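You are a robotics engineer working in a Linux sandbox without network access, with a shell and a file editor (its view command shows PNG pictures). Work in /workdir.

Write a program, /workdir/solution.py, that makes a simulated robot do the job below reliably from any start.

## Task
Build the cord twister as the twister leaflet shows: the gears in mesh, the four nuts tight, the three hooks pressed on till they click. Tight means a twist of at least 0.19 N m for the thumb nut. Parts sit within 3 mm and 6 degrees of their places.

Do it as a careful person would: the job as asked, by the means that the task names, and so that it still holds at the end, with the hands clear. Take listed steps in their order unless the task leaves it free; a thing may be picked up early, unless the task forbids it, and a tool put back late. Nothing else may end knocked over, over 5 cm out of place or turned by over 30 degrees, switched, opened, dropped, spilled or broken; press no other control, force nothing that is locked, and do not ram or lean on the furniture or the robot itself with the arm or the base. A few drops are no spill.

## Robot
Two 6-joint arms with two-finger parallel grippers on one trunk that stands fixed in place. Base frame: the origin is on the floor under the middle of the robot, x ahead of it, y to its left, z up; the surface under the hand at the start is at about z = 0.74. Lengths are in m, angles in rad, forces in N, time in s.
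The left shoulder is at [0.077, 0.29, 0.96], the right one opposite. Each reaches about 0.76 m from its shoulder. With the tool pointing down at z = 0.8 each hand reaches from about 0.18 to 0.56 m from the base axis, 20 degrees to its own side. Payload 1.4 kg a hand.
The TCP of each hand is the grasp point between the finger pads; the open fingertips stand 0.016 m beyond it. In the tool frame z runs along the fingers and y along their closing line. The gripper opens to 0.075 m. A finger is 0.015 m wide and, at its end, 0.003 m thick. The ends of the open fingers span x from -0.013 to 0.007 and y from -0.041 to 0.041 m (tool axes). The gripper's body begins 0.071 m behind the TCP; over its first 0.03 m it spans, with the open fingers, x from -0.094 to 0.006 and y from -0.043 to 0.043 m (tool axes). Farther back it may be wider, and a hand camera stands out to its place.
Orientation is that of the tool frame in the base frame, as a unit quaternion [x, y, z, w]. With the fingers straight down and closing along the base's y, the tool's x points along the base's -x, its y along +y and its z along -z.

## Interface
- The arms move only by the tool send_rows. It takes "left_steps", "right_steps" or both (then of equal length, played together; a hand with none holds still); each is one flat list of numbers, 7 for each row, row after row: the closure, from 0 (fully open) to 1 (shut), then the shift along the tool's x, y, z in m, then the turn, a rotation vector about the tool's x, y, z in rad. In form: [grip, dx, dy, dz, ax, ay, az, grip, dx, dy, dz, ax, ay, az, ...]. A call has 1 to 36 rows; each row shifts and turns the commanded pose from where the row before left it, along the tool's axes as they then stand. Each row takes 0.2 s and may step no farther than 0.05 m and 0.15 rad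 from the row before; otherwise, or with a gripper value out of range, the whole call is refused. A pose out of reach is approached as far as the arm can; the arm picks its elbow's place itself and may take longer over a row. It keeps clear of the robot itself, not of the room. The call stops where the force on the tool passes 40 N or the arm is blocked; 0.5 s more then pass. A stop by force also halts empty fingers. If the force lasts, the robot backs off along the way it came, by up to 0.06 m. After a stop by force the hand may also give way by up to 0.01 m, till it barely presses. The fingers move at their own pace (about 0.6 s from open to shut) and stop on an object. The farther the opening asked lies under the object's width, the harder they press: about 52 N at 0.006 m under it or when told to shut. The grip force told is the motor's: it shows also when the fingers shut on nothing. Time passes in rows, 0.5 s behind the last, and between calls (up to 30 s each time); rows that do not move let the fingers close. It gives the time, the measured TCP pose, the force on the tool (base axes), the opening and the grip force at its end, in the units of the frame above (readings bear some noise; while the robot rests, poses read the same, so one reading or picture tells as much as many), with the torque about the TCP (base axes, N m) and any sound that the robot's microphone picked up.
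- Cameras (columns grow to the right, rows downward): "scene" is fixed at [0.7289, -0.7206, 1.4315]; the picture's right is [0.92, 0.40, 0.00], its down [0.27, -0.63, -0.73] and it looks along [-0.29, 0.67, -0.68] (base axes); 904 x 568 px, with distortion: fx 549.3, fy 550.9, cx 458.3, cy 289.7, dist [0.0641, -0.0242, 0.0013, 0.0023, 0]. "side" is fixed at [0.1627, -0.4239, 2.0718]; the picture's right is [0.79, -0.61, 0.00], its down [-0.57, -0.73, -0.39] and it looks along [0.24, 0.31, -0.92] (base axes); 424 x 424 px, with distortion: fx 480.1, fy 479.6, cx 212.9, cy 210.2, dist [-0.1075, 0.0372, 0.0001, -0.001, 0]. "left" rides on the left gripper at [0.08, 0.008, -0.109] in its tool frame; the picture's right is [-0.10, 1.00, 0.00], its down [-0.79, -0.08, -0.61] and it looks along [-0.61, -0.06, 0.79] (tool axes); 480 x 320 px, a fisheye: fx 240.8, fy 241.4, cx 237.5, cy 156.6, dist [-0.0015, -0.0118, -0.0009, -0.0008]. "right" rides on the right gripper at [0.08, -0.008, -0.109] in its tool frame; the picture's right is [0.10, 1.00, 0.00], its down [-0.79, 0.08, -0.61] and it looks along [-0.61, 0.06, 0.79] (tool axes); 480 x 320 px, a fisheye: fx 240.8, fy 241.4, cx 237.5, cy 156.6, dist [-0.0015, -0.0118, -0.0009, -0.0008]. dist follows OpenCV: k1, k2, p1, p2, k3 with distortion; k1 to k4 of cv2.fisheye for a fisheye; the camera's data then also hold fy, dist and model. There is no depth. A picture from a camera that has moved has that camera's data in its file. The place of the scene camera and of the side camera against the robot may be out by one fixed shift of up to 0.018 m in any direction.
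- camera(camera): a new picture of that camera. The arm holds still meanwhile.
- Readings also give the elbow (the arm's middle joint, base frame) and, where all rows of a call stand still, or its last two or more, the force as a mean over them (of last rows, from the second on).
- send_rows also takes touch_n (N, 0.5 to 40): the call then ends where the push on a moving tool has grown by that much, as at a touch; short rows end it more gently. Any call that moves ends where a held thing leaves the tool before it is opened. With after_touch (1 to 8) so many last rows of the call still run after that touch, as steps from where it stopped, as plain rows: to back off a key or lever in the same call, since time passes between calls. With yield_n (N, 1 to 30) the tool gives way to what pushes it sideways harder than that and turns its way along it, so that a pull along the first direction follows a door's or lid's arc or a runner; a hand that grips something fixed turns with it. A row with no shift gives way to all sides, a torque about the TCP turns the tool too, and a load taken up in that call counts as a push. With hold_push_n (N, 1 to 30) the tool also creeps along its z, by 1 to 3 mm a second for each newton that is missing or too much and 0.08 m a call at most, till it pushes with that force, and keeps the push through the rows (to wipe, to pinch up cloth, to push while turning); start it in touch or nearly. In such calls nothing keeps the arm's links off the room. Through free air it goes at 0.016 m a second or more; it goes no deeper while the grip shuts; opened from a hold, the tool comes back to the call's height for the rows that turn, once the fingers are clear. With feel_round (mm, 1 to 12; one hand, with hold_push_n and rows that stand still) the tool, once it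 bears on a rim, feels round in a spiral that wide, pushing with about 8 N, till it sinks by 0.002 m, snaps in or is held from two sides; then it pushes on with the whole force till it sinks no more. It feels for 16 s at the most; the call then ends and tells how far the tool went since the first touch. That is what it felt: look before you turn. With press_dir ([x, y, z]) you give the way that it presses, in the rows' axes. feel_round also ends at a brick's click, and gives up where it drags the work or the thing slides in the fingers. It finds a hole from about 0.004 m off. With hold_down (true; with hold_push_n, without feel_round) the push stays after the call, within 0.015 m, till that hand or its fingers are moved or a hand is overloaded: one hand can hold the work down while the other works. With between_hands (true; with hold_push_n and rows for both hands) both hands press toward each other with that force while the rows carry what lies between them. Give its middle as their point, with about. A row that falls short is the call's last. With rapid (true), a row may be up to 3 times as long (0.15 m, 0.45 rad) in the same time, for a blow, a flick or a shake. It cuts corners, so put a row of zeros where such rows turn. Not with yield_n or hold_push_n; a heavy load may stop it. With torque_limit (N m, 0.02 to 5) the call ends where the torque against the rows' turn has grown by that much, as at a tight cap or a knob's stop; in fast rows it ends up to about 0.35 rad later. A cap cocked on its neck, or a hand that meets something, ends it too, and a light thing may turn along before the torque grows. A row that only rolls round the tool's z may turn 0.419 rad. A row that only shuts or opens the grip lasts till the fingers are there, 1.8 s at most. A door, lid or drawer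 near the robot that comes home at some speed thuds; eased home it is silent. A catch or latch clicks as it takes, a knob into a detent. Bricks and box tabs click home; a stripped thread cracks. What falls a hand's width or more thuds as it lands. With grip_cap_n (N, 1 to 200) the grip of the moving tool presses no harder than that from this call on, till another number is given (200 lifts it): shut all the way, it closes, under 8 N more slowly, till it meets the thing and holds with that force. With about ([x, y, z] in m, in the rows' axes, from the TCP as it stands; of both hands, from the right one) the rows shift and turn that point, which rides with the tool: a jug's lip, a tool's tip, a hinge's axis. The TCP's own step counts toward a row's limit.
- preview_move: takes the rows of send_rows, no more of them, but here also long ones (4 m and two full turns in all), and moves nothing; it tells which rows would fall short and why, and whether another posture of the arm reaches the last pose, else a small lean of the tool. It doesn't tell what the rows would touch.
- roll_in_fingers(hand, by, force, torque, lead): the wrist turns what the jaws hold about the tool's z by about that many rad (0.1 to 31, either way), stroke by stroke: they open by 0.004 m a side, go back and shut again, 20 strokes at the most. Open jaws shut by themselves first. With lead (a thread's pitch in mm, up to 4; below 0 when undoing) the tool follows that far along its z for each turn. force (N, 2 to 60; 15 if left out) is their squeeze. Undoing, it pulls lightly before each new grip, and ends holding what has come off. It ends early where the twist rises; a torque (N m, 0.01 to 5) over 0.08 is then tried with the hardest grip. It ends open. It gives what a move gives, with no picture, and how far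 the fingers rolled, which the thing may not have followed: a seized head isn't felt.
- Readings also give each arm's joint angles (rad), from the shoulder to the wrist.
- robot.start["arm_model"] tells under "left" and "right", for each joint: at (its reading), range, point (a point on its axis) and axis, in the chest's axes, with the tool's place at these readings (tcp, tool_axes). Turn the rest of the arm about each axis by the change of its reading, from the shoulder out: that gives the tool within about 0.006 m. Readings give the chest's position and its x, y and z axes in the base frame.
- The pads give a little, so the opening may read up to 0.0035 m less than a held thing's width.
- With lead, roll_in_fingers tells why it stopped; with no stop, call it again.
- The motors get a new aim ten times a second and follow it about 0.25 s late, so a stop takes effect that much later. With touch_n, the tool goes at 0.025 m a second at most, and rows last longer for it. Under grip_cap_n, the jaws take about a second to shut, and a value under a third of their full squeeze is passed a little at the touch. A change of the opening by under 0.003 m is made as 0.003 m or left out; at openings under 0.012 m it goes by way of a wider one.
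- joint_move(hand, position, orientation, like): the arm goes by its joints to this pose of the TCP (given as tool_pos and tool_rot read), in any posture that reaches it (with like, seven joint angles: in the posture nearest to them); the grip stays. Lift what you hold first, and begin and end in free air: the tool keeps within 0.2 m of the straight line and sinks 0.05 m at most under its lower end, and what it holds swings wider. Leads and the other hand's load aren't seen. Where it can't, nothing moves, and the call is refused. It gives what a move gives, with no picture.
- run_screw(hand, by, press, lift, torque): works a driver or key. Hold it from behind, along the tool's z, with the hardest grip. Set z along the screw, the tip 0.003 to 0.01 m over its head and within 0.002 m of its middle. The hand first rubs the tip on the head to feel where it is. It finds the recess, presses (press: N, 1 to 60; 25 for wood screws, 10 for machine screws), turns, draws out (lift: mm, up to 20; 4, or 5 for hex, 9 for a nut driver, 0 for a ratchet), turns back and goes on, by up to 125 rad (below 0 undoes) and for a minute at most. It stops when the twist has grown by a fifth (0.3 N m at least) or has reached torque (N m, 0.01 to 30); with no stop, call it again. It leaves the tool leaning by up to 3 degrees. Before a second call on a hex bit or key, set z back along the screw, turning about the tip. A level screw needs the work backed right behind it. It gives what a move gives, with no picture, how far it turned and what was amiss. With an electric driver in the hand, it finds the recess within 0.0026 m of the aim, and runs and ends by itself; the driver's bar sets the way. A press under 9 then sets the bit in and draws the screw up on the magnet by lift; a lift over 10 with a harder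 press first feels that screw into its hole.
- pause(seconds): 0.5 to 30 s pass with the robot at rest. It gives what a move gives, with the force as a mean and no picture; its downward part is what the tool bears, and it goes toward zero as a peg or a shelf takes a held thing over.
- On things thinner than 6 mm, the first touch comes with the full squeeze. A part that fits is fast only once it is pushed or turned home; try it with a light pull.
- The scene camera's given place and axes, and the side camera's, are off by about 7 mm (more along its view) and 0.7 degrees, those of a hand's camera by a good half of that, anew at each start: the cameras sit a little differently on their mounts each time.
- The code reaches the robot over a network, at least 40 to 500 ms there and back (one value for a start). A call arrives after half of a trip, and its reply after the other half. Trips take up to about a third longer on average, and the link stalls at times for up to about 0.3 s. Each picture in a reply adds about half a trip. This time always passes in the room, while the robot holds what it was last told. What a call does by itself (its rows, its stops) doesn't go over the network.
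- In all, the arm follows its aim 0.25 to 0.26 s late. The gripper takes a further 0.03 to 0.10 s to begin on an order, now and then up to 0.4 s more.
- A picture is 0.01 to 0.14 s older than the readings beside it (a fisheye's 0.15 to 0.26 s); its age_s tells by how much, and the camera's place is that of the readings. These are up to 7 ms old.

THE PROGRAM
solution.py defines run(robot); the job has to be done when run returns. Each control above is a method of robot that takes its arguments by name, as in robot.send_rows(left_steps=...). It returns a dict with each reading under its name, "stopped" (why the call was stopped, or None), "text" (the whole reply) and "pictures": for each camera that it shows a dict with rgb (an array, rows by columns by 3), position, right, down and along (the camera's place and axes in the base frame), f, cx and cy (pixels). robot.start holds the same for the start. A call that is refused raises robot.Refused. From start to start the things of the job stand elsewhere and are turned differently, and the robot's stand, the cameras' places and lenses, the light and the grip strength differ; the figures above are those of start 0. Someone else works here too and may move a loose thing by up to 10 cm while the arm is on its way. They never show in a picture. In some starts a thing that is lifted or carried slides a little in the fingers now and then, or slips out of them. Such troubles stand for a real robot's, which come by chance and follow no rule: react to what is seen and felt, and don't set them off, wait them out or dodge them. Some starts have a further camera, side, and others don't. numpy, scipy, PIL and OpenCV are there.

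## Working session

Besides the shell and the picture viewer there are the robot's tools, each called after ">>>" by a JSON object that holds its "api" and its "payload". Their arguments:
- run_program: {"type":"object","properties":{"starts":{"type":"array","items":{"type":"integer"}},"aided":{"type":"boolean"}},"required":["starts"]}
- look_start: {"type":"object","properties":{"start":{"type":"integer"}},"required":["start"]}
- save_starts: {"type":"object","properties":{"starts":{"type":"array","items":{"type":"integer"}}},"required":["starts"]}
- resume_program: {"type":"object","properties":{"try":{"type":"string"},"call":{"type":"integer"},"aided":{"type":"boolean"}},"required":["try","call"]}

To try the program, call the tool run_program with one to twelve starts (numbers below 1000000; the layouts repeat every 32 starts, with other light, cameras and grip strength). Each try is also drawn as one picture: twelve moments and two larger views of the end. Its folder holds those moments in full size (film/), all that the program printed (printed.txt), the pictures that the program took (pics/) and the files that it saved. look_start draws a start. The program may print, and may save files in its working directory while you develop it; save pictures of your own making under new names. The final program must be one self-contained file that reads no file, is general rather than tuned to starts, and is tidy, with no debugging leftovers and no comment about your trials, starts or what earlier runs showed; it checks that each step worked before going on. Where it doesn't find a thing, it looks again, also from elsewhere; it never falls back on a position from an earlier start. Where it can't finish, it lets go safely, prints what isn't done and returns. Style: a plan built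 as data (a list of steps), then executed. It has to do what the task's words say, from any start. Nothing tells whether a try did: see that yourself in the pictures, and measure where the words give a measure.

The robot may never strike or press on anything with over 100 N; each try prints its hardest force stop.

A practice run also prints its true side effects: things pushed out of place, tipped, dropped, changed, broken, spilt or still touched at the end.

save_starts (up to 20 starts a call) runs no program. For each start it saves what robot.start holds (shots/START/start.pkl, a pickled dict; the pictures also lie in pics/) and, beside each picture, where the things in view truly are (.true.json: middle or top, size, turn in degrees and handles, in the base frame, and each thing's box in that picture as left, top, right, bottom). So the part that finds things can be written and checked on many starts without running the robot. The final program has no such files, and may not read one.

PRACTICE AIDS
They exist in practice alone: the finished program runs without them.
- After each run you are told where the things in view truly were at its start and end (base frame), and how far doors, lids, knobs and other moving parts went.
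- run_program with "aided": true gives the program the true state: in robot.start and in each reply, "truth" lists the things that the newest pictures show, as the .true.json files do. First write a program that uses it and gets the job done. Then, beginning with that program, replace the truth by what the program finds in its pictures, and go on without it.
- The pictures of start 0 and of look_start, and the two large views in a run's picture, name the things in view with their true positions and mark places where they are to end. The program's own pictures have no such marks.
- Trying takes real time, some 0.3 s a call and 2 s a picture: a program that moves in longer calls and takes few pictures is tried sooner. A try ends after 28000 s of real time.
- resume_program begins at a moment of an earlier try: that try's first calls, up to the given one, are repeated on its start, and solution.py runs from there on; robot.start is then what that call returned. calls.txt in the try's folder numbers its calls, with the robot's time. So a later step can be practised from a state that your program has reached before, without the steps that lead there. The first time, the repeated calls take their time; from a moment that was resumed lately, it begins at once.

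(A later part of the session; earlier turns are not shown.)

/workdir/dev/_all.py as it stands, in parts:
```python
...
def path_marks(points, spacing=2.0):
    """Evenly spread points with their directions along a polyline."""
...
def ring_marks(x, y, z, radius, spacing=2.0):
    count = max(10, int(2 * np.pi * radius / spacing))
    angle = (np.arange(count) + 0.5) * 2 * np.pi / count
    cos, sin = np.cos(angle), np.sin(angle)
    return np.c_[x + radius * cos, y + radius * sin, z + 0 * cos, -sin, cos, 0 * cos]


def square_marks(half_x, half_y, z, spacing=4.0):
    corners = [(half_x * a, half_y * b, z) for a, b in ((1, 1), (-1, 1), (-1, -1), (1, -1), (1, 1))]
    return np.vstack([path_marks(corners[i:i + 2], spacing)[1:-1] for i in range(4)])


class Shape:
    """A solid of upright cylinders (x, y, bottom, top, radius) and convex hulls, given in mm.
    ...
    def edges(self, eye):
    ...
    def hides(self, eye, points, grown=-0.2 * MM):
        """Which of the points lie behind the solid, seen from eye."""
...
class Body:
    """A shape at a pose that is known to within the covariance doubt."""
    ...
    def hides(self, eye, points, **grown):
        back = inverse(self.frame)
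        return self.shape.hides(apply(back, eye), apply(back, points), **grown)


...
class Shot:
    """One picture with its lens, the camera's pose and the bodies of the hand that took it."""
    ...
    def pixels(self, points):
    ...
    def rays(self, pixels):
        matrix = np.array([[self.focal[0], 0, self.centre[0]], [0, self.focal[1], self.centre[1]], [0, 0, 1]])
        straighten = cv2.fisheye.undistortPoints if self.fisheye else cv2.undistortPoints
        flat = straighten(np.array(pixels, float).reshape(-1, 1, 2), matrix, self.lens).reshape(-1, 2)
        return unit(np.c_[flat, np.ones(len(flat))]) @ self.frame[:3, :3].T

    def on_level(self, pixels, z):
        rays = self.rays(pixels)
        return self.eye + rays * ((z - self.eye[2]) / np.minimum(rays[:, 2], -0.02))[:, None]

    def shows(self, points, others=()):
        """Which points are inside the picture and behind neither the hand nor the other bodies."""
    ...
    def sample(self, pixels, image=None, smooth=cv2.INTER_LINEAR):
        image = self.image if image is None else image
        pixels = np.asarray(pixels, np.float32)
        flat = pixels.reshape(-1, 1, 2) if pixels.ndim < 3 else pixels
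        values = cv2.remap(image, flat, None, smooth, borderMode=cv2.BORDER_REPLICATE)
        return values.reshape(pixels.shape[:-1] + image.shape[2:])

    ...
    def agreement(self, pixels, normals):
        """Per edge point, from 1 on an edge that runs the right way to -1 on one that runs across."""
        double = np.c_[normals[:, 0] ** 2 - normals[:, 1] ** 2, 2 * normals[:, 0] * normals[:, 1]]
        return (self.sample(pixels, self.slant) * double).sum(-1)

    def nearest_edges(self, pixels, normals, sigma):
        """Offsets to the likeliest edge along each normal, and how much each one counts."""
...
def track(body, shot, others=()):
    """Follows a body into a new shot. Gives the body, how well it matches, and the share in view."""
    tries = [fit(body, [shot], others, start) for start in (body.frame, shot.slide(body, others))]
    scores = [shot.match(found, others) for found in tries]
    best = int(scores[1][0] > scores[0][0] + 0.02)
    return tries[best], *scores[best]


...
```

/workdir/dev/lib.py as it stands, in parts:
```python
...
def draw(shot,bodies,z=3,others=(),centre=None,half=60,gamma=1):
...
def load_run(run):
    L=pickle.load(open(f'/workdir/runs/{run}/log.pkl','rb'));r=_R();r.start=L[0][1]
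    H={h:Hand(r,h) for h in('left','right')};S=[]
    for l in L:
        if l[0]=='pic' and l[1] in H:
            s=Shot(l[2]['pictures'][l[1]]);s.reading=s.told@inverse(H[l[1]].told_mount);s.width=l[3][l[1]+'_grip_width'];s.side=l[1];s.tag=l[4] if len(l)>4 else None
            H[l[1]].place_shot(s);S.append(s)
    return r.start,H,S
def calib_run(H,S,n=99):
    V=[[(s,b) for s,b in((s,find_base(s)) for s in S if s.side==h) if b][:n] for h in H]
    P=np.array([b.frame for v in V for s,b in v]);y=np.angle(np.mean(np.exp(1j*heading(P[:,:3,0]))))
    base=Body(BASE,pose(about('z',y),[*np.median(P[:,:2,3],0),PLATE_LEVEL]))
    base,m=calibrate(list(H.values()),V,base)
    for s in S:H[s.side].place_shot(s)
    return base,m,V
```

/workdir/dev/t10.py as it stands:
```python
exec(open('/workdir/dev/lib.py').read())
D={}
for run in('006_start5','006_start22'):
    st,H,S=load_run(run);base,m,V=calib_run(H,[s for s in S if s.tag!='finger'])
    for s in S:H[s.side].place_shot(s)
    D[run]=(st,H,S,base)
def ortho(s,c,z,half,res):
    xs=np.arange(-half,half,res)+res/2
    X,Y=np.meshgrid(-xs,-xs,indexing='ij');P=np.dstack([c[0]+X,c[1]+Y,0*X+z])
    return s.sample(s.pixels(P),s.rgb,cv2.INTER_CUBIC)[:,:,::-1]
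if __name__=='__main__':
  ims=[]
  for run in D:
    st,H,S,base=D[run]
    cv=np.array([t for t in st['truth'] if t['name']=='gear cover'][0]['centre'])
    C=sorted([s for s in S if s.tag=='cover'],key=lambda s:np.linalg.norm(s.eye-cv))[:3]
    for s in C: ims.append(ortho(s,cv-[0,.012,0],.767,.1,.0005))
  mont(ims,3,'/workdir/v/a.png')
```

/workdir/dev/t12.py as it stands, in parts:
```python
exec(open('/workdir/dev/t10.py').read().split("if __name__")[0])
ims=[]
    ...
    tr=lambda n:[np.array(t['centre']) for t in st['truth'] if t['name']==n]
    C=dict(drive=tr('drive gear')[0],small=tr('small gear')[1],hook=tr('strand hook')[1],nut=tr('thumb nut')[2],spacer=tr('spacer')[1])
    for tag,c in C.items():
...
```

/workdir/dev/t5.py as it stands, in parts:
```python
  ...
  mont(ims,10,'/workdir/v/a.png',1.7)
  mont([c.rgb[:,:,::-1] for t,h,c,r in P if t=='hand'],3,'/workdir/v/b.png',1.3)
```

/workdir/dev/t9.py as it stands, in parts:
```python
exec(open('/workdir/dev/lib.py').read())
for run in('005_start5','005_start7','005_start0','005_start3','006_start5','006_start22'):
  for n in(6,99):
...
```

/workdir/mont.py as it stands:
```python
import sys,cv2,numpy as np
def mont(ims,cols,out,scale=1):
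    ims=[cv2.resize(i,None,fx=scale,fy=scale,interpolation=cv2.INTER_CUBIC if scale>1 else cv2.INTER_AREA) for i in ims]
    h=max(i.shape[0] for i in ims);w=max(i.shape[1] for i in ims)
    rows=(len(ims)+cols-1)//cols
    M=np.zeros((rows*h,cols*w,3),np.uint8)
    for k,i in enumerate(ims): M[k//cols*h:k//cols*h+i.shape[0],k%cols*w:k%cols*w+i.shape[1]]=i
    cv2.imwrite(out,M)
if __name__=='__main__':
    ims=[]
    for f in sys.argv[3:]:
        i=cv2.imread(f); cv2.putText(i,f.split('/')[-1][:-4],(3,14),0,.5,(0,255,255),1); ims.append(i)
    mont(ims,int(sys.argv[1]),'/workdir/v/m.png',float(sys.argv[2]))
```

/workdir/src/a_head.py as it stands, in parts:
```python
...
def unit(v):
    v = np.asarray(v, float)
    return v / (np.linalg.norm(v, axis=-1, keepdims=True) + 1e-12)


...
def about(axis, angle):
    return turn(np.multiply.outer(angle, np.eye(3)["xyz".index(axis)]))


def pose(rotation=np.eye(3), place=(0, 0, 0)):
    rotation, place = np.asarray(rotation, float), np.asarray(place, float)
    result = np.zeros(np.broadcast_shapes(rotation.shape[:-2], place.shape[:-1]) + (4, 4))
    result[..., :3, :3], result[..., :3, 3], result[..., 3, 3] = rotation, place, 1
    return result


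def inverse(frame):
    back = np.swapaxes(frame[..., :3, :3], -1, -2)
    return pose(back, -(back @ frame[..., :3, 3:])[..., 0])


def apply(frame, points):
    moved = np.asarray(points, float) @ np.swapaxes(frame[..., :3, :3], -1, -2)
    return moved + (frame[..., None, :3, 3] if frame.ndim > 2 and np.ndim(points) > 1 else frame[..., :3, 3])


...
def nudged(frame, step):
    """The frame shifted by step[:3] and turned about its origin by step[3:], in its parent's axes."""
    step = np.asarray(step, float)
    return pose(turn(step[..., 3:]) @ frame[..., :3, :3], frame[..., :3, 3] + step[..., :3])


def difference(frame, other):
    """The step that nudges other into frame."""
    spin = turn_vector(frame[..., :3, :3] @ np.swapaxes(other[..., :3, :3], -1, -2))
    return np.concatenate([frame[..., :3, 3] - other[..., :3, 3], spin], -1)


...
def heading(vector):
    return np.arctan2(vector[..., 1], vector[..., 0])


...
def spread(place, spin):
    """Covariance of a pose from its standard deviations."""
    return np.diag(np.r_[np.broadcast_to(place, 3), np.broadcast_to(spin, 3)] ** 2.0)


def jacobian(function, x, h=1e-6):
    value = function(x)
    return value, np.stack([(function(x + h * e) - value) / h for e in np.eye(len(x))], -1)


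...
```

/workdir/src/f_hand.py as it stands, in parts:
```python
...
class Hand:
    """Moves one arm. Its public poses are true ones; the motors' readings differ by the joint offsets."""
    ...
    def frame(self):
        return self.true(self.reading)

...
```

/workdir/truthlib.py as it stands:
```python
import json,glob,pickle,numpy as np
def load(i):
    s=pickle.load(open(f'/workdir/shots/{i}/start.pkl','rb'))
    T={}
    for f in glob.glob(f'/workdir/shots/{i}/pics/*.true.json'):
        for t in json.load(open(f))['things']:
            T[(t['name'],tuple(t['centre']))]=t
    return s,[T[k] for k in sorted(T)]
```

View /workdir/v/a.png

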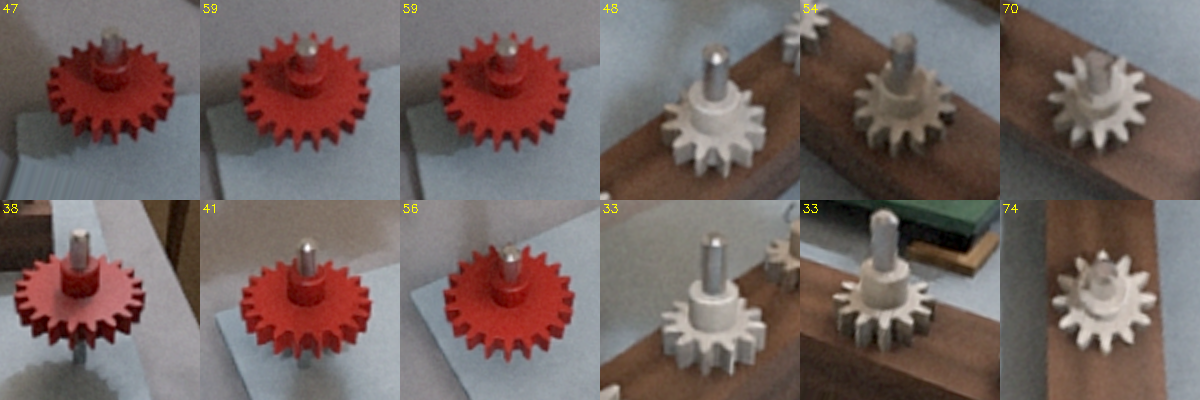

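```bash
cd /workdir && cat > dev/t13.py <<'EOF'
exec(open('/workdir/dev/lib.py').read())
st,H,S=load_run('005_start0');base,m,V=calib_run(H,S)
pickle.dump((st,H,S,base),open('/tmp/s0.pkl','wb')) if 0 else None
def mosaic(S,F,z,x0,x1,y0,y1,res):
    X,Y=np.meshgrid(np.arange(x1,x0,-res),np.arange(y1,y0,-res),indexing='ij');P=apply(F,np.c_[X.ravel(),Y.ravel(),0*X.ravel()+z])
    A=[]
    for s in S:
        ok=s.shows(P);c=s.sample(s.pixels(P).reshape(*X.shape,2)).reshape(-1,3);c[~ok]=np.nan;A.append(c)
    im=np.nan_to_num(np.nanmedian(A,0)).reshape(*X.shape,3)[:,:,::-1].astype(np.uint8).copy()
    for x in np.arange(np.ceil(x0*20)/20,x1,.05): cv2.putText(im,'-%d'%round(x*1e3) if x>=0 else '-(%d'%round(x*1e3),(0,int((x1-x)/res)+4),0,.35,(0,255,255))
    for y in np.arange(np.ceil(y0*20)/20,y1,.05): cv2.putText(im,'|%d'%round(y*1e3),(int((y1-y)/res)-2,10),0,.35,(0,255,255))
    return im
import warnings;warnings.simplefilter('ignore')
a=mosaic(S[:44:2],base.frame,-.028,-.25,.2,-.42,.36,.001)
b=mosaic(S[:44:2],base.frame,.010,-.25,.2,0,.36,.001)
cv2.imwrite('/workdir/v/a.png',np.hstack([a,b]))
print(base.frame[:3,3])
# scene and side views with a marker grid for the leaflet
sc=Shot(st['pictures']['scene']);sd=Shot(st['pictures']['side'])
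mont([sc.rgb[60:,400:,::-1],cv2.resize(sd.rgb[:,:,::-1],None,fx=1.2,fy=1.2)],2,'/workdir/v/b.png')
EOF
python3 dev/t13.py
```

```text
[ 0.5375 -0.0316  0.776 ]
```

View /workdir/v/a.png

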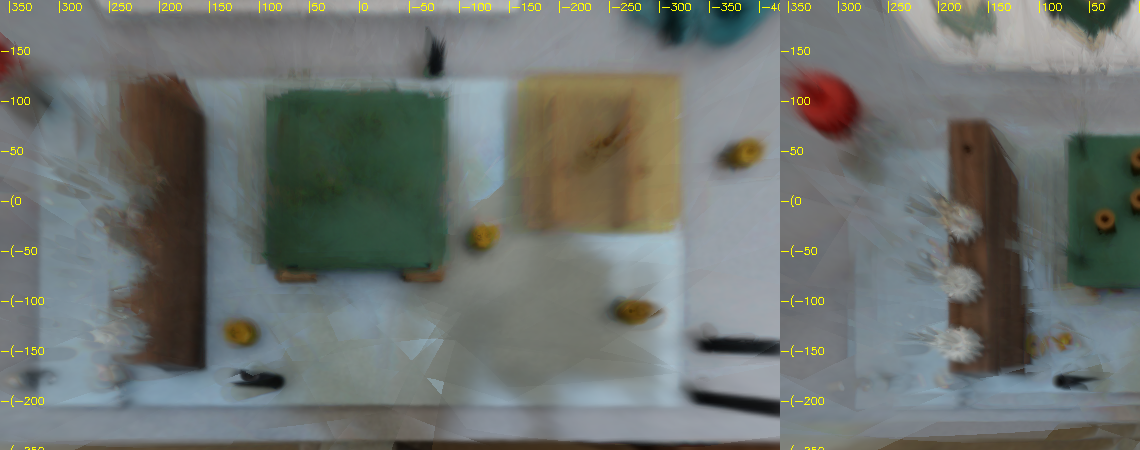

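View /workdir/v/b.png

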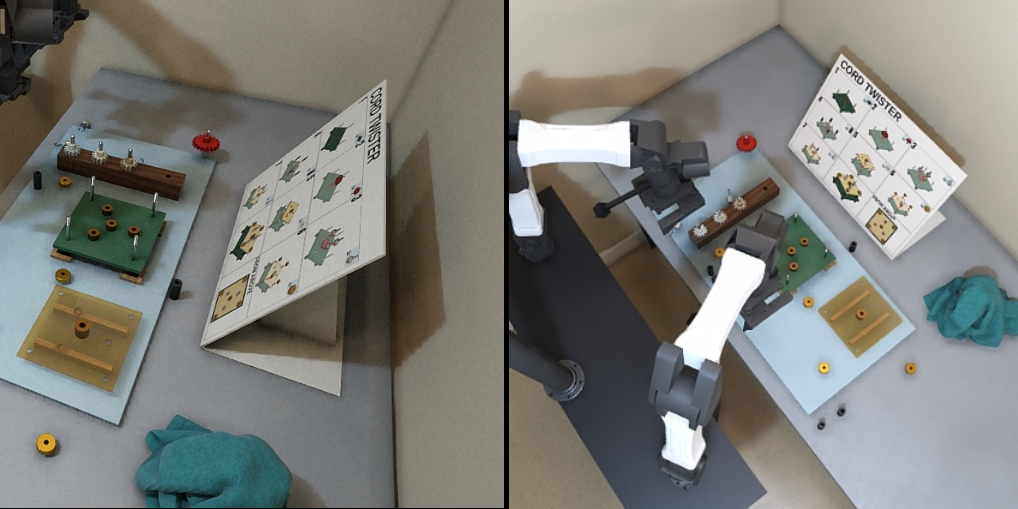

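```bash
cd /workdir && cat > dev/t14.py <<'EOF'
exec(open('/workdir/dev/t10.py').read().split("if __name__")[0])
import truthlib
st=truthlib.load(0)[0];sc=Shot(st['pictures']['scene']);sd=Shot(st['pictures']['side'])
def tri(pairs):
    A=0;b=0
    for s,u in pairs:
        r=s.rays([u])[0];M=np.eye(3)-np.outer(r,r);A=A+M;b=b+M@s.eye
    return np.linalg.solve(A,b)
for a,b in(((603,405),(320,216)),((785,314),(382,146)),((786,141),(277,46)),((646,246),(232.5,122)),((519,484),(250,344)),((605,205),(207.5,125))):
    print((tri([(sc,a),(sd,b)])-[.537,-.032,.776])*1e3)
def shapefit(make,g,views,free=None,sigs=(3,2,2,1.5,1.5,1,1,1,1),doubt=None,prior=2.):
    """views: list of [shot, prior Body frame]; each view has its own pose"""
    g=np.array(g,float);g0=g.copy();free=list(range(len(g))) if free is None else free
    doubt=spread(1.5*MM,[.3*DEG,.3*DEG,20*DEG]) if doubt is None else doubt
    fr=[v[1] for v in views];K=np.linalg.inv(doubt)
    for sig in sigs:
        sh=make(g);pert=[make(g+1e-3*np.eye(len(g))[i]) for i in free]
        Hs=np.eye(len(free))/prior**2;bs=(g-g0)[free]/prior**2;back=[]
        for (s,F0),F in zip(views,fr):
            eye=apply(inverse(F),s.eye);L,Dd=sh.edges(eye);ok=~sh.hides(eye,L)&s.shows(apply(F,L))
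            u=s.pixels(apply(F,L[ok]));al=unit(s.pixels(apply(F,L[ok]+1e-4*Dd[ok]))-u);n=np.c_[-al[:,1],al[:,0]]
            off,w=s.nearest_edges(u,n,sig);t=u+off[:,None]*n;w=w*np.clip(.3+1.5*s.agreement(t,n),.05,1)
            r,J=jacobian(lambda x:((s.pixels(apply(nudged(F,x),L[ok]))-t)*n).sum(1),np.zeros(6))
            G=[]
            for p in pert:
                Lp=p.edges(eye)[0]
                G.append((((s.pixels(apply(F,Lp[ok]))-t)*n).sum(1)-r)/1e-3 if len(Lp)==len(L) else 0*r)
            G=np.array(G).T;W=w/(1+(r/(.5*sig))**2)
            A=np.linalg.inv(J.T@(W[:,None]*J)+K);B=J.T@(W[:,None]*G);b=J.T@(W*r)+K@difference(F,F0)
            Hs+=G.T@(W[:,None]*G)-B.T@A@B;bs+=G.T@(W*r)-B.T@A@b;back.append((A,B,b))
        d=-np.linalg.solve(Hs,bs);g[free]+=d
        fr=[nudged(F,-A@(b+B@d)) for F,(A,B,b) in zip(fr,back)]
    sd=np.zeros(len(g));sd[free]=np.sqrt(np.diag(np.linalg.inv(Hs)))
    return g,sd,fr
def gear(N):
    def make(g):
        z1,z2,z3,z4,rs,rh,rr,rt,wr,wt=g
        M=[ring_marks(0,0,z2,rh),ring_marks(0,0,z3,rh),ring_marks(0,0,z3,rs)]
        hulls=[]
        for k in range(N):
            R=about('z',2*np.pi*k/N)
            P=np.array([(rr,-wr),(rt,-wt),(rt,wt),(rr,wr)])
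            for z in(z1,z2):
                Q=np.c_[P,[z]*4]@R.T
                for a,b in((0,1),(2,3)): M.append(path_marks(Q[[a,b]],2.1))
                M.append(np.r_[(Q[1]+Q[2])/2,unit(Q[2]-Q[1])][None])
            hulls.append(np.vstack([np.c_[P,[z]*4]@R.T for z in(z1,z2)]))
        return Shape(cylinders=[(0,0,0,z4,rs),(0,0,z1,z2,rr),(0,0,z2,z3,rh)],hulls=hulls,marks=M,sides=[(0,0,0,z1,rs),(0,0,z2,z3,rh),(0,0,z3,z4-2,rs)])
    return make
if __name__=='__main__':
  ims=[]
  for tag,N,g,name,i in(('drive',20,[30,38,50,70,3.5,8,22,27,2.4,.9],'drive gear',0),('small',12,[12,20,32,52,3.5,8,12,17,2.2,.9],'small gear',1)):
    make=gear(N);sh=make(g);views=[]
    for run in D:
        st,H,S,base=D[run];t=[t for t in st['truth'] if t['name']==name][i];c=np.array([*t['centre'][:2],t['foot_top_z'][0]])
        for s in S:
            if s.tag==tag and s.shows(c[None]+[0,0,.04])[0]:
                T=[track(Body(sh,pose(about('z',k*2*np.pi/N/3),c),spread([.004,.004,.001],[.005,.005,.2])),s) for k in range(3)]
                b,sc_,_=max(T,key=lambda t:t[1]);views.append((s,b.frame));print(run,tag,((b.frame[:3,3]-c)*1e3).round(1),round(sc_,2),np.degrees(heading(b.frame[:3,0])%(2*np.pi/N)).round(1),t['yaw']%(360/N))
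    g,sd,fr=shapefit(make,g,views,free=[0,2,4,5,6,7,8,9]);print(g.round(2),sd.round(2))
    for (s,_),F in list(zip(views,fr))[-6:]: b=Body(make(g),F);ims.append(cv2.resize(draw(s,[b],5,centre=b.middle,half=50 if N==20 else 40),(400,400)))
  mont(ims[::2]+[],3,'/workdir/v/a.png')
EOF
python3 dev/t14.py
```

```text
[ 198.9622 -168.446   -13.5444]
[ 347.9233 -167.5072  234.9053]
[348.706  247.7305 231.2324]
[197.4901 246.3766 -21.432 ]
[ -28.7507 -246.3924 -316.7767]
[102.4487 253.1486  44.5898]
006_start5 drive [ 6.7 -5.8  1.4] 0.56 12.0 13.0
006_start5 drive [ 4.6 -3.8  1.1] 0.64 12.2 13.0
006_start22 drive [ 7.7 -4.7  1. ] 0.64 2.9 4.0
006_start22 drive [10.1 -5.   1.5] 0.61 2.9 4.0
006_start22 drive [ 9.2 -3.8  1. ] 0.62 3.2 4.0
006_start22 drive [ 7.3 -1.7  1.2] 0.63 3.0 4.0
006_start22 drive [ 3.8 -1.1  0.6] 0.6 3.4 4.0
006_start22 drive [ 2.  -1.5  0.1] 0.64 3.4 4.0
[28.72 38.   50.   70.    3.7   7.96 21.97 27.33  2.28  0.97] [0.14 0.   2.   0.   0.1  0.07 1.94 0.11 0.48 0.07]
006_start5 small [ 2.7 -2.7  0. ] 0.62 29.7 0.0
006_start5 small [ 2.6 -3.3  0. ] 0.63 29.5 0.0
006_start5 small [ 1.6 -3.8  0.1] 0.55 29.5 0.0
006_start5 small [ 1.5 -2.7 -0. ] 0.6 29.4 0.0
006_start5 small [ 1.7 -3.   0.1] 0.64 29.4 0.0
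006_start5 small [ 0.8 -1.9 -0. ] 0.63 29.6 0.0
006_start5 small [ 1.1 -3.9  0. ] 0.7 29.3 0.0
006_start5 small [ 1.5 -5.2 -0.1] 0.73 28.9 0.0
006_start22 small [ 7.8 -3.1 -0.2] 0.66 28.3 0.0
006_start22 small [ 8.6 -5.5  0.9] 0.67 28.2 0.0
006_start22 small [ 1.8 -1.5 -0.2] 0.65 29.0 0.0
006_start22 small [ 4.4 -2.1  0.1] 0.72 29.3 0.0
006_start22 small [ 1.1 -4.6 -0.6] 0.73 29.2 0.0
006_start22 small [ 1.  -4.7 -0.3] 0.76 29.0 0.0
006_start22 small [ 2.2 -4.  -0.2] 0.77 28.8 0.0
006_start22 small [ 3.1 -4.  -0. ] 0.77 28.9 0.0
[10.97 20.   32.   52.    3.78  7.86 11.98 16.88  2.11  1.06] [0.2  0.   2.   0.   0.05 0.05 1.96 0.07 0.43 0.08]
```

View /workdir/v/a.png

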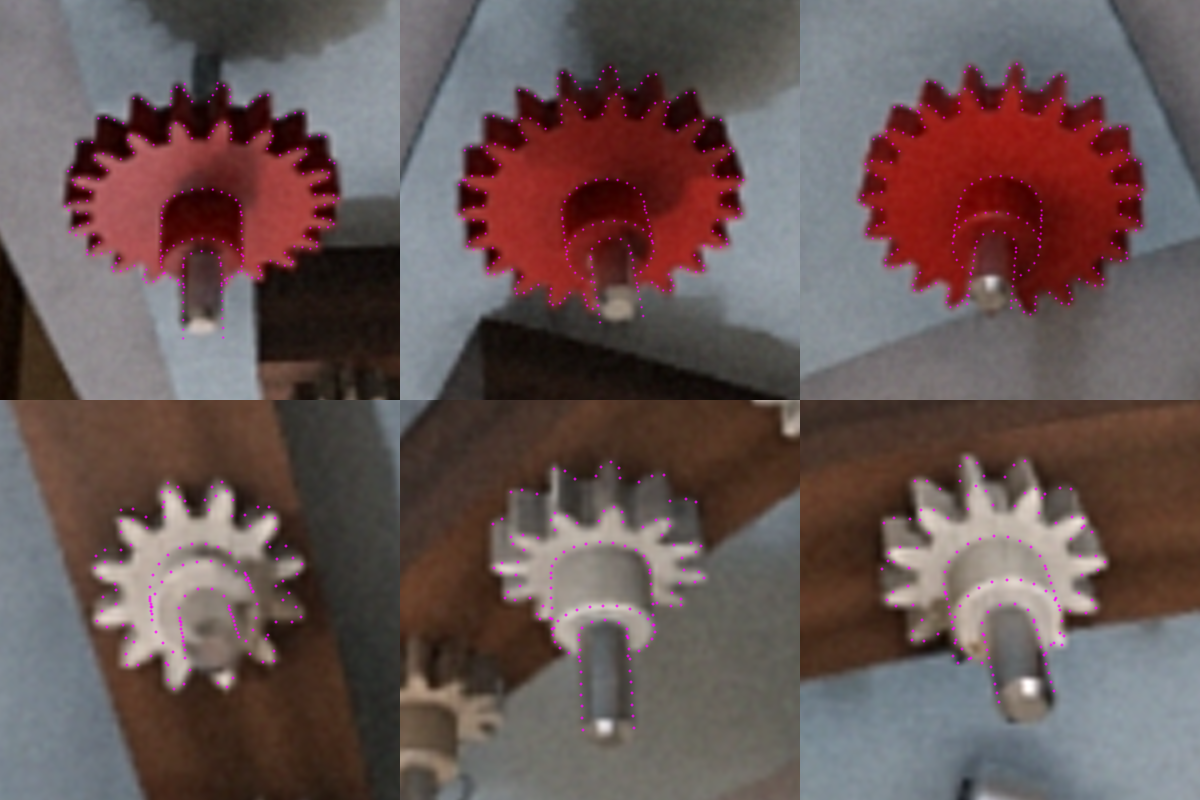

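```bash
cd /workdir && cat > dev/t15.py <<'EOF'
src=open('/workdir/dev/t14.py').read()
exec(open('/workdir/dev/t10.py').read().split("if __name__")[0])
exec(src[src.index('def shapefit'):src.index("if __name__=='__main__':\n  ims")].replace("ring_marks(0,0,z3,rs)]","ring_marks(0,0,z3,rs),ring_marks(0,0,z4,2.3)]"))
ims=[]
for tag,N,g,name,i in(('drive',20,[32.1,41.2,53.3,70,3.7,8,22.1,27.3,2.3,.97],'drive gear',0),('small',12,[11.1,20.2,32.3,52,3.7,7.9,12.1,16.9,2.1,1],'small gear',1)):
    make=gear(N);sh=make(g);views=[]
    for run in D:
        st,H,S,base=D[run];t=[t for t in st['truth'] if t['name']==name][i];c=np.array([*t['centre'][:2],t['foot_top_z'][0]])
        for s in S:
            if s.tag==tag and s.shows(c[None]+[0,0,.04])[0]:
                T=[track(Body(sh,pose(about('z',k*2*np.pi/N/3),c),spread([.004,.004,.002],[.005,.005,.2])),s) for k in range(3)]
                b,sc_,_=max(T,key=lambda t:t[1]);views.append((s,b.frame));print(((b.frame[:3,3]-c)*1e3).round(1),round(sc_,2),end='')
    g,sd,fr=shapefit(make,g,views,free=[0,1,2,4,5,6,7,8,9]);print();print(g.round(2),sd.round(2))
    for (s,_),F in list(zip(views,fr))[-6::3]: b=Body(make(g),F);ims.append(cv2.resize(draw(s,[b],5,centre=b.middle,half=50 if N==20 else 40),(300,300)))
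def cover(g):
    hw,th,bt,br,bh,rc,rs,rs2=g
    return Shape(cylinders=[(0,0,th,bt,br)],hulls=[box((-hw,-hw,0),(hw,hw,th))],
      marks=[square_marks(hw,hw,0),square_marks(hw,hw,th),ring_marks(0,0,th,br),ring_marks(0,0,bt,br),ring_marks(0,0,bt,bh)]+[ring_marks(x,y,th,rc) for x,y in STUDS]+[ring_marks(x,y,th,r) for x,y in BUSHES[1:] for r in(rs2,)])
g=[72.1,3.1,23.2,10.1,4.3,4.2,4.3,6.6];sh=cover(g);views=[]
for run in D:
    st,H,S,base=D[run];t=[t for t in st['truth'] if t['name']=='gear cover'][0];c=np.array([*t['centre'][:2],t['foot_top_z'][0]])
    for s in S:
        if s.tag=='cover':
            b,sc_,sh_=track(Body(sh,pose(np.eye(3),c),spread([.004,.004,.001],[.005,.005,.02])),s);print(((b.frame[:3,3]-c)*1e3).round(1),round(sc_,2),end='')
            if sc_>.3: views.append((s,b.frame))
g,sd,fr=shapefit(cover,g,views);print();print(g.round(2),sd.round(2))
mont(ims,4,'/workdir/v/a.png');ims=[]
for (s,_),F in sorted(zip(views,fr),key=lambda v:unit(v[0][0].eye-v[1][:3,3])[2])[:2]: b=Body(cover(g),F);ims.append(draw(s,[b],3,centre=b.middle,half=100,gamma=.7)[80:520])
mont(ims,2,'/workdir/v/b.png');cv2.imwrite('/workdir/v/a.png',np.vstack([cv2.imread('/workdir/v/a.png'),cv2.imread('/workdir/v/b.png')]))
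EOF
python3 dev/t15.py
```

```text
[ 5.8 -5.6 -0.8] 0.58[ 4.3 -3.7 -1.4] 0.66[ 7.9 -2.8 -0.6] 0.69[ 9.  -3.8  0. ] 0.67[ 8.6 -3.  -0.9] 0.65[ 6.8 -1.6 -1.2] 0.64[ 3.7 -1.1 -2.4] 0.64[ 2.1 -1.4 -3.1] 0.66
[34.2  43.42 54.58 70.    3.5   7.83 22.05 26.93  2.1   0.99] [0.28 0.23 0.25 0.   0.11 0.07 1.95 0.12 0.45 0.09]
[ 2.7 -2.6  0.2] 0.62[ 2.5 -3.4 -0.3] 0.68[ 1.7 -3.9 -0.3] 0.55[ 1.5 -2.5  0.1] 0.63[ 1.6 -2.8  0.4] 0.63[ 1.1 -2.  -0.7] 0.63[ 0.9 -3.9  0.2] 0.72[ 1.8 -4.9 -0.7] 0.71[ 7.6 -3.5 -1. ] 0.7[ 8.2 -4.5  1.4] 0.69[ 1.8 -1.5 -0.3] 0.65[ 4.3 -2.   0.3] 0.72[ 2.7 -3.3 -2.2] 0.8[ 1.5 -3.8 -1.5] 0.77[ 2.2 -3.8 -0.6] 0.78[ 3.1 -4.1  0.2] 0.75
[11.67 20.82 32.22 52.    3.73  7.87 12.09 16.85  2.08  1.05] [0.28 0.2  0.21 0.   0.05 0.05 1.96 0.08 0.43 0.08]
[-3.9 -9.   0.1] 0.64[-2.8 -6.5  0.1] 0.66[-3.4 -7.3 -1. ] 0.7[-1.7 -7.4 -0.1] 0.73[-2.5 -6.3 -0.3] 0.71[-2.2 -5.3  1.1] 0.73[-2.5 -6.7  0. ] 0.64[-2.  -8.  -0.2] 0.75[-3.2 -5.8 -1.8] 0.59[-2.4 -6.6 -0.6] 0.6[ 0.6 -4.1 -0.9] 0.78[ 1.1 -3.1 -1.1] 0.78[ 2.4 -4.4 -1.4] 0.79[ 1.7 -2.6 -1.2] 0.73[ 1.5 -4.5 -1.4] 0.79[ 2.1 -4.3 -1.7] 0.8[ 2.2 -3.8 -1.3] 0.8[ 1.7 -3.5 -1.9] 0.62[ 1.5 -3.1 -1.5] 0.74[ 3.  -4.7 -0.4] 0.77
[71.98  3.46 21.69 10.82  4.28  3.69  4.3   6.87] [0.06 0.18 0.18 0.03 0.07 0.06 2.   0.04]
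```

View /workdir/v/a.png

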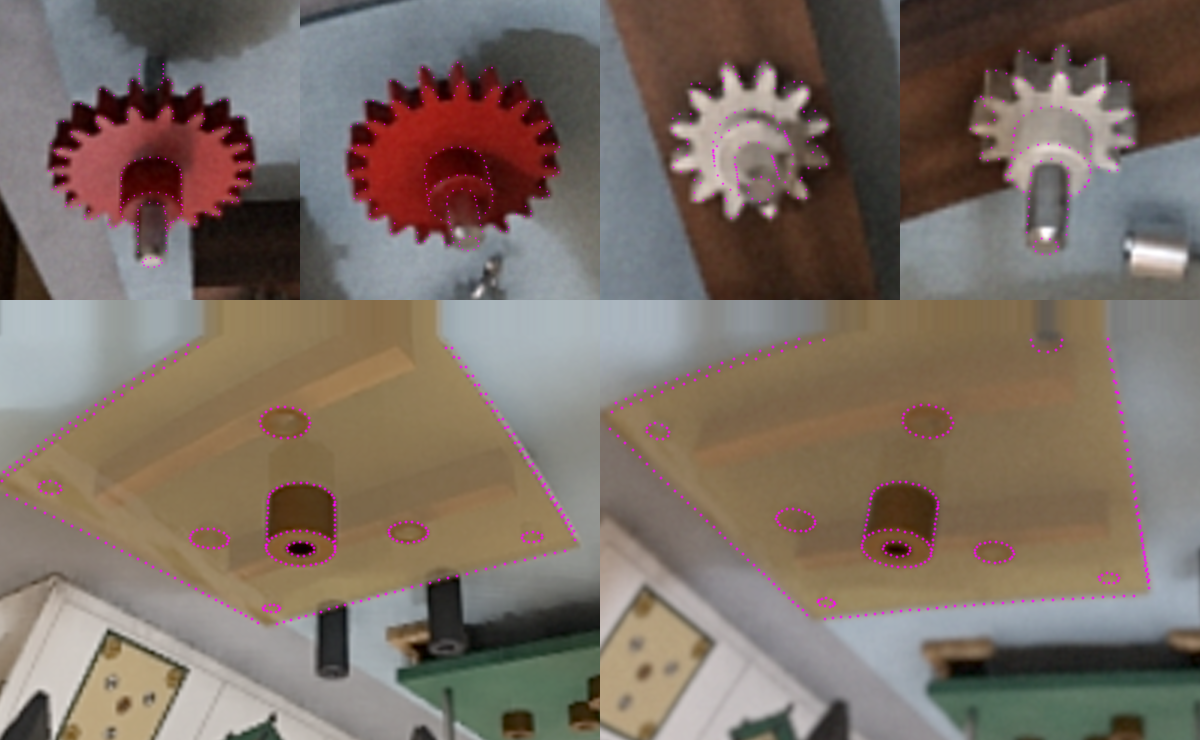

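```bash
cd /workdir
python3 - <<'EOF'
import truthlib,numpy as np
for i in range(32):
    s,T=truthlib.load(i);o=[]
    cv=[t for t in T if t['name']=='gear cover'][0]['centre']
    for t in T:
        c=np.array(t['centre']);v=[c[:2]-(.06,y) for y in(.3,-.3)];k=np.argmin([np.linalg.norm(a) for a in v]);d=np.linalg.norm(v[k])
        rel=(t['yaw']-np.degrees(np.arctan2(v[k][1],v[k][0]))+180)%360-180
        if t['name']=='strand hook' or t['tilt']>3 or d>.62 and t['name']!='gear cover': o.append('%s%.2f/%d/%d'%({'strand hook':'H','spacer':'S','thumb nut':'N','drive gear':'D','small gear':'G'}[t['name']],d,t['tilt'],rel))
    print(i,'%.2f %.2f'%(cv[0]-.035,cv[1]+.224),len(T),' '.join(o))
EOF
python3 - <<'EOF'
import cv2,sys
sys.path.insert(0,'/workdir')
from mont import mont
ims=[cv2.imread(f'/workdir/runs/004_start5/pics/{n:03d}_left.png') for n in(27,31,34,37,39,41)]
mont(ims,3,'/workdir/v/a.png',.85)
EOF
```

```text
0 0.54 -0.03 16 S0.65/0/109 H0.31/90/132 H0.30/87/8 H0.47/90/-16
1 0.59 0.07 16 S0.66/0/-80 H0.46/110/155 H0.59/87/0 H0.64/90/-14 N0.70/0/140
2 0.54 0.17 16 H0.37/90/-118 H0.36/90/-21 H0.57/90/69 N0.47/56/44
3 0.59 0.12 16 S0.35/90/116 H0.34/90/43 H0.41/90/-132 H0.48/90/-117 N0.39/12/-164 N0.68/0/172 N0.67/0/-155
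4 0.59 0.12 16 H0.33/90/28 H0.55/90/127 H0.71/90/-176
5 0.44 0.12 16 H0.21/90/139 H0.23/90/0 H0.23/90/-51 N0.24/54/107
6 0.54 0.12 16 H0.32/90/48 H0.43/90/39 H0.57/90/158 N0.32/180/-156 N0.39/57/-152 N0.36/51/-23
7 0.49 0.12 16 D0.53/54/-175 H0.23/88/140 H0.23/90/-100 H0.23/90/163
8 0.54 0.12 16 S0.42/90/-6 H0.40/90/21 H0.48/109/140 H0.53/90/-136 N0.35/44/-99
9 0.54 -0.03 16 H0.43/90/-108 H0.38/90/-165 H0.47/90/37
10 0.54 0.02 16 S0.64/0/-167 H0.48/90/-95 H0.53/90/41 H0.55/90/140
11 0.59 0.12 16 D0.65/0/-76 H0.34/90/130 H0.47/90/-130 H0.57/90/-161 N0.71/0/-22
12 0.49 0.02 16 H0.29/90/-75 H0.30/90/36 H0.41/90/56 N0.22/56/144 N0.58/90/-63
13 0.54 0.12 16 H0.30/90/-51 H0.35/88/-42 H0.53/90/-104 N0.64/0/-21
14 0.54 0.07 16 H0.28/90/39 H0.48/90/90 H0.63/90/-152 N0.30/62/-121
15 0.59 0.12 16 H0.52/90/83 H0.65/90/-101 H0.68/88/146 N0.62/0/18
16 0.49 0.17 16 H0.35/90/2 H0.44/90/70 H0.54/90/-129 N0.32/12/-174
17 0.54 0.02 16 S0.63/0/-119 H0.28/87/91 H0.46/90/-18 H0.65/90/12
18 0.49 0.02 16 D0.52/54/-42 H0.38/90/-57 H0.32/90/-156 H0.53/90/-23 N0.40/53/-33
19 0.59 0.12 16 D0.67/0/-76 S0.41/90/-129 H0.33/0/-30 H0.33/90/99 H0.67/90/-101
20 0.54 0.07 16 H0.33/108/-80 H0.41/114/-149 H0.47/90/-138
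21 0.59 0.12 16 S0.36/90/-124 S0.34/90/-64 H0.32/90/58 H0.53/90/19 H0.65/90/-157 N0.37/90/93 N0.68/0/-8
22 0.49 0.02 16 H0.34/90/59 H0.47/90/103 H0.52/90/67
23 0.49 0.12 16 D0.58/106/117 H0.23/90/41 H0.45/90/-8 H0.49/90/23
24 0.59 0.07 16 H0.34/87/110 H0.65/90/-105 H0.69/88/-36 N0.38/90/-120 N0.55/45/-124
25 0.54 0.07 16 S0.62/0/89 H0.28/114/-68 H0.51/90/96 H0.67/90/-152 N0.34/13/-62
26 0.64 0.12 16 H0.38/90/109 H0.40/90/-140 H0.52/90/150
27 0.59 0.02 16 S0.72/90/-113 H0.37/90/-120 H0.65/90/-166 H0.70/54/159 N0.40/12/31 N0.66/0/37
28 0.59 0.12 16 S0.69/0/89 H0.67/90/11 H0.64/90/-150 H0.65/90/-113
29 0.49 0.07 16 D0.44/43/98 S0.42/90/-7 H0.35/90/-65 H0.47/90/-93 H0.52/90/-103
30 0.64 0.07 16 S0.75/0/38 H0.43/90/-49 H0.52/87/-37 H0.59/90/-41 N0.45/90/-49
31 0.54 0.07 16 S0.35/90/42 S0.66/0/120 H0.30/90/45 H0.35/90/-101 H0.54/90/-17
```

View /workdir/v/a.png

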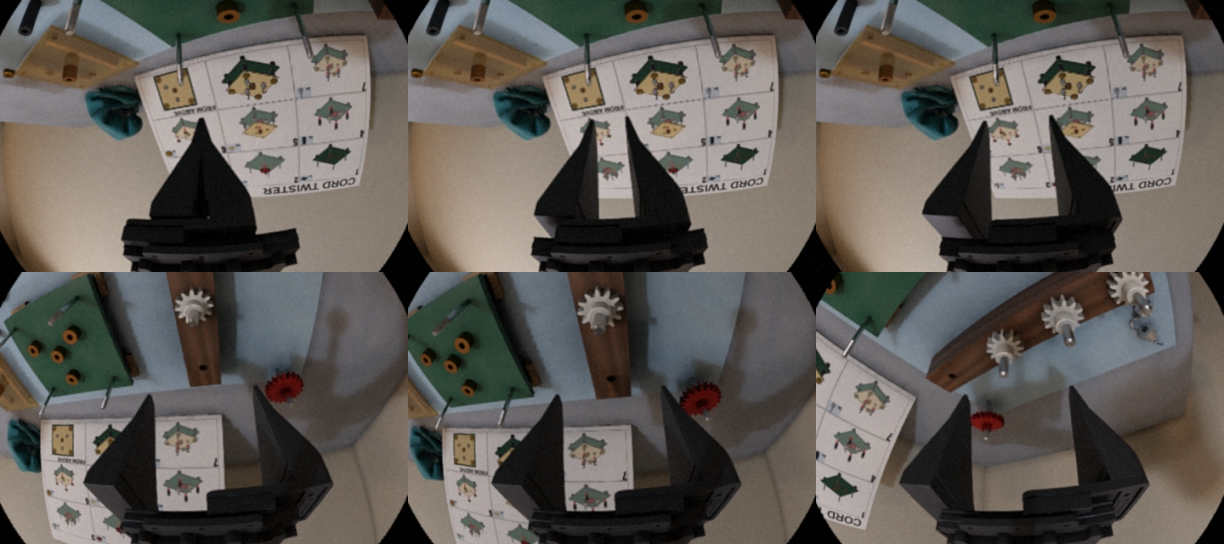

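```bash
cd /workdir && python3 - <<'EOF'
exec(open('/workdir/dev/lib.py').read())
import truthlib
st=truthlib.load(0)[0];sc=Shot(st['pictures']['scene']);sd=Shot(st['pictures']['side'])
def tri(pairs):
    A=0;b=0
    for s,u in pairs:
        r=s.rays([u])[0];M=np.eye(3)-np.outer(r,r);A=A+M;b=b+M@s.eye
    return np.linalg.solve(A,b)
print(tri([(sc,(157,358)),(sd,(214,410))]), sc.on_level([(157,358),(23,302),(352,88),(157,381)],.85))
H=Hand(type('r',(),{'start':st}),'left');a=H.arm;print(a.root,a.stand_off,a.upper,a.fore,a.crook,a.neck,a.reach,a.low,a.high)
print(np.array([np.r_[truthlib.load(i)[0]['left_tool_pos'],truthlib.load(i)[0]['right_tool_pos']] for i in range(0,32,4)]))
print(st['text'][:1500])
EOF
```

```text
[ 0.1612 -0.4311  0.8494] [[ 0.1607 -0.4334  0.85  ]
 [-0.1001 -0.4273  0.85  ]
 [-0.0593  0.4283  0.85  ]
 [ 0.1902 -0.4627  0.85  ]]
[0.06   0.2999 0.96  ] 0.020008498194517242 0.2639879163901257 0.2522430177428109 0.24045370180563408 0.07403558214071806 [ 0.044  -0.      0.1662] [-2.     -1.5359  0.3905 -1.5359 -1.5359 -2.0595] [2.     2.0595 3.0543 1.5359 1.5359 2.0595]
[[ 0.3033  0.1416  0.9846  0.3114 -0.1226  0.9845]
 [ 0.2417  0.4825  0.9839  0.2675 -0.0547  0.9846]
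 [ 0.3554  0.2569  0.9846  0.2972 -0.3992  0.9836]
 [ 0.3075  0.1308  0.9848  0.2876 -0.1691  0.9847]
 [ 0.2618  0.2989  1.0085  0.2728 -0.0198  0.9849]
 [ 0.2544  0.4643  1.0169  0.3173 -0.1035  0.9848]
 [ 0.3028  0.1428  0.9847  0.3147 -0.1119  0.9852]
 [ 0.3379  0.2044  0.9846  0.2824 -0.4274  0.9838]]
time: 0.0
left_tool_pos: [0.3033, 0.1416, 0.9846]
left_tool_rot: [0.001, 1.0, 0.002, 0.002]
left_contact_force: [0.1, 0.4, -0.2]
left_ft_torque: [0.03, 0.0, 0.0]
left_grip_width: 0.0749
left_gripper_force: 0.1
left_joint angles: [0.506, 0.213, 0.0, 1.571, 1.358, 1.574, 0.504]
left_elbow: [0.1261, 0.2631, 1.218]
right_tool_pos: [0.3114, -0.1226, 0.9845]
right_tool_rot: [-0.001, 1.0, 0.001, 0.002]
right_contact_force: [-0.8, 0.0, 0.0]
right_ft_torque: [-0.01, -0.03, -0.01]
right_grip_width: 0.0749
right_gripper_force: 0.1
right_joint angles: [0.541, 0.276, 0.0, 1.492, 1.37, 1.573, 0.539]
right_elbow: [0.139, -0.2532, 1.2141]
chest position: [-0.0, -0.0001, 0.96]
chest axes: [[1.0, -0.0002, 0.0], [0.0002, 1.0, 0.0], [0.0, 0.0, 1.0]]
```

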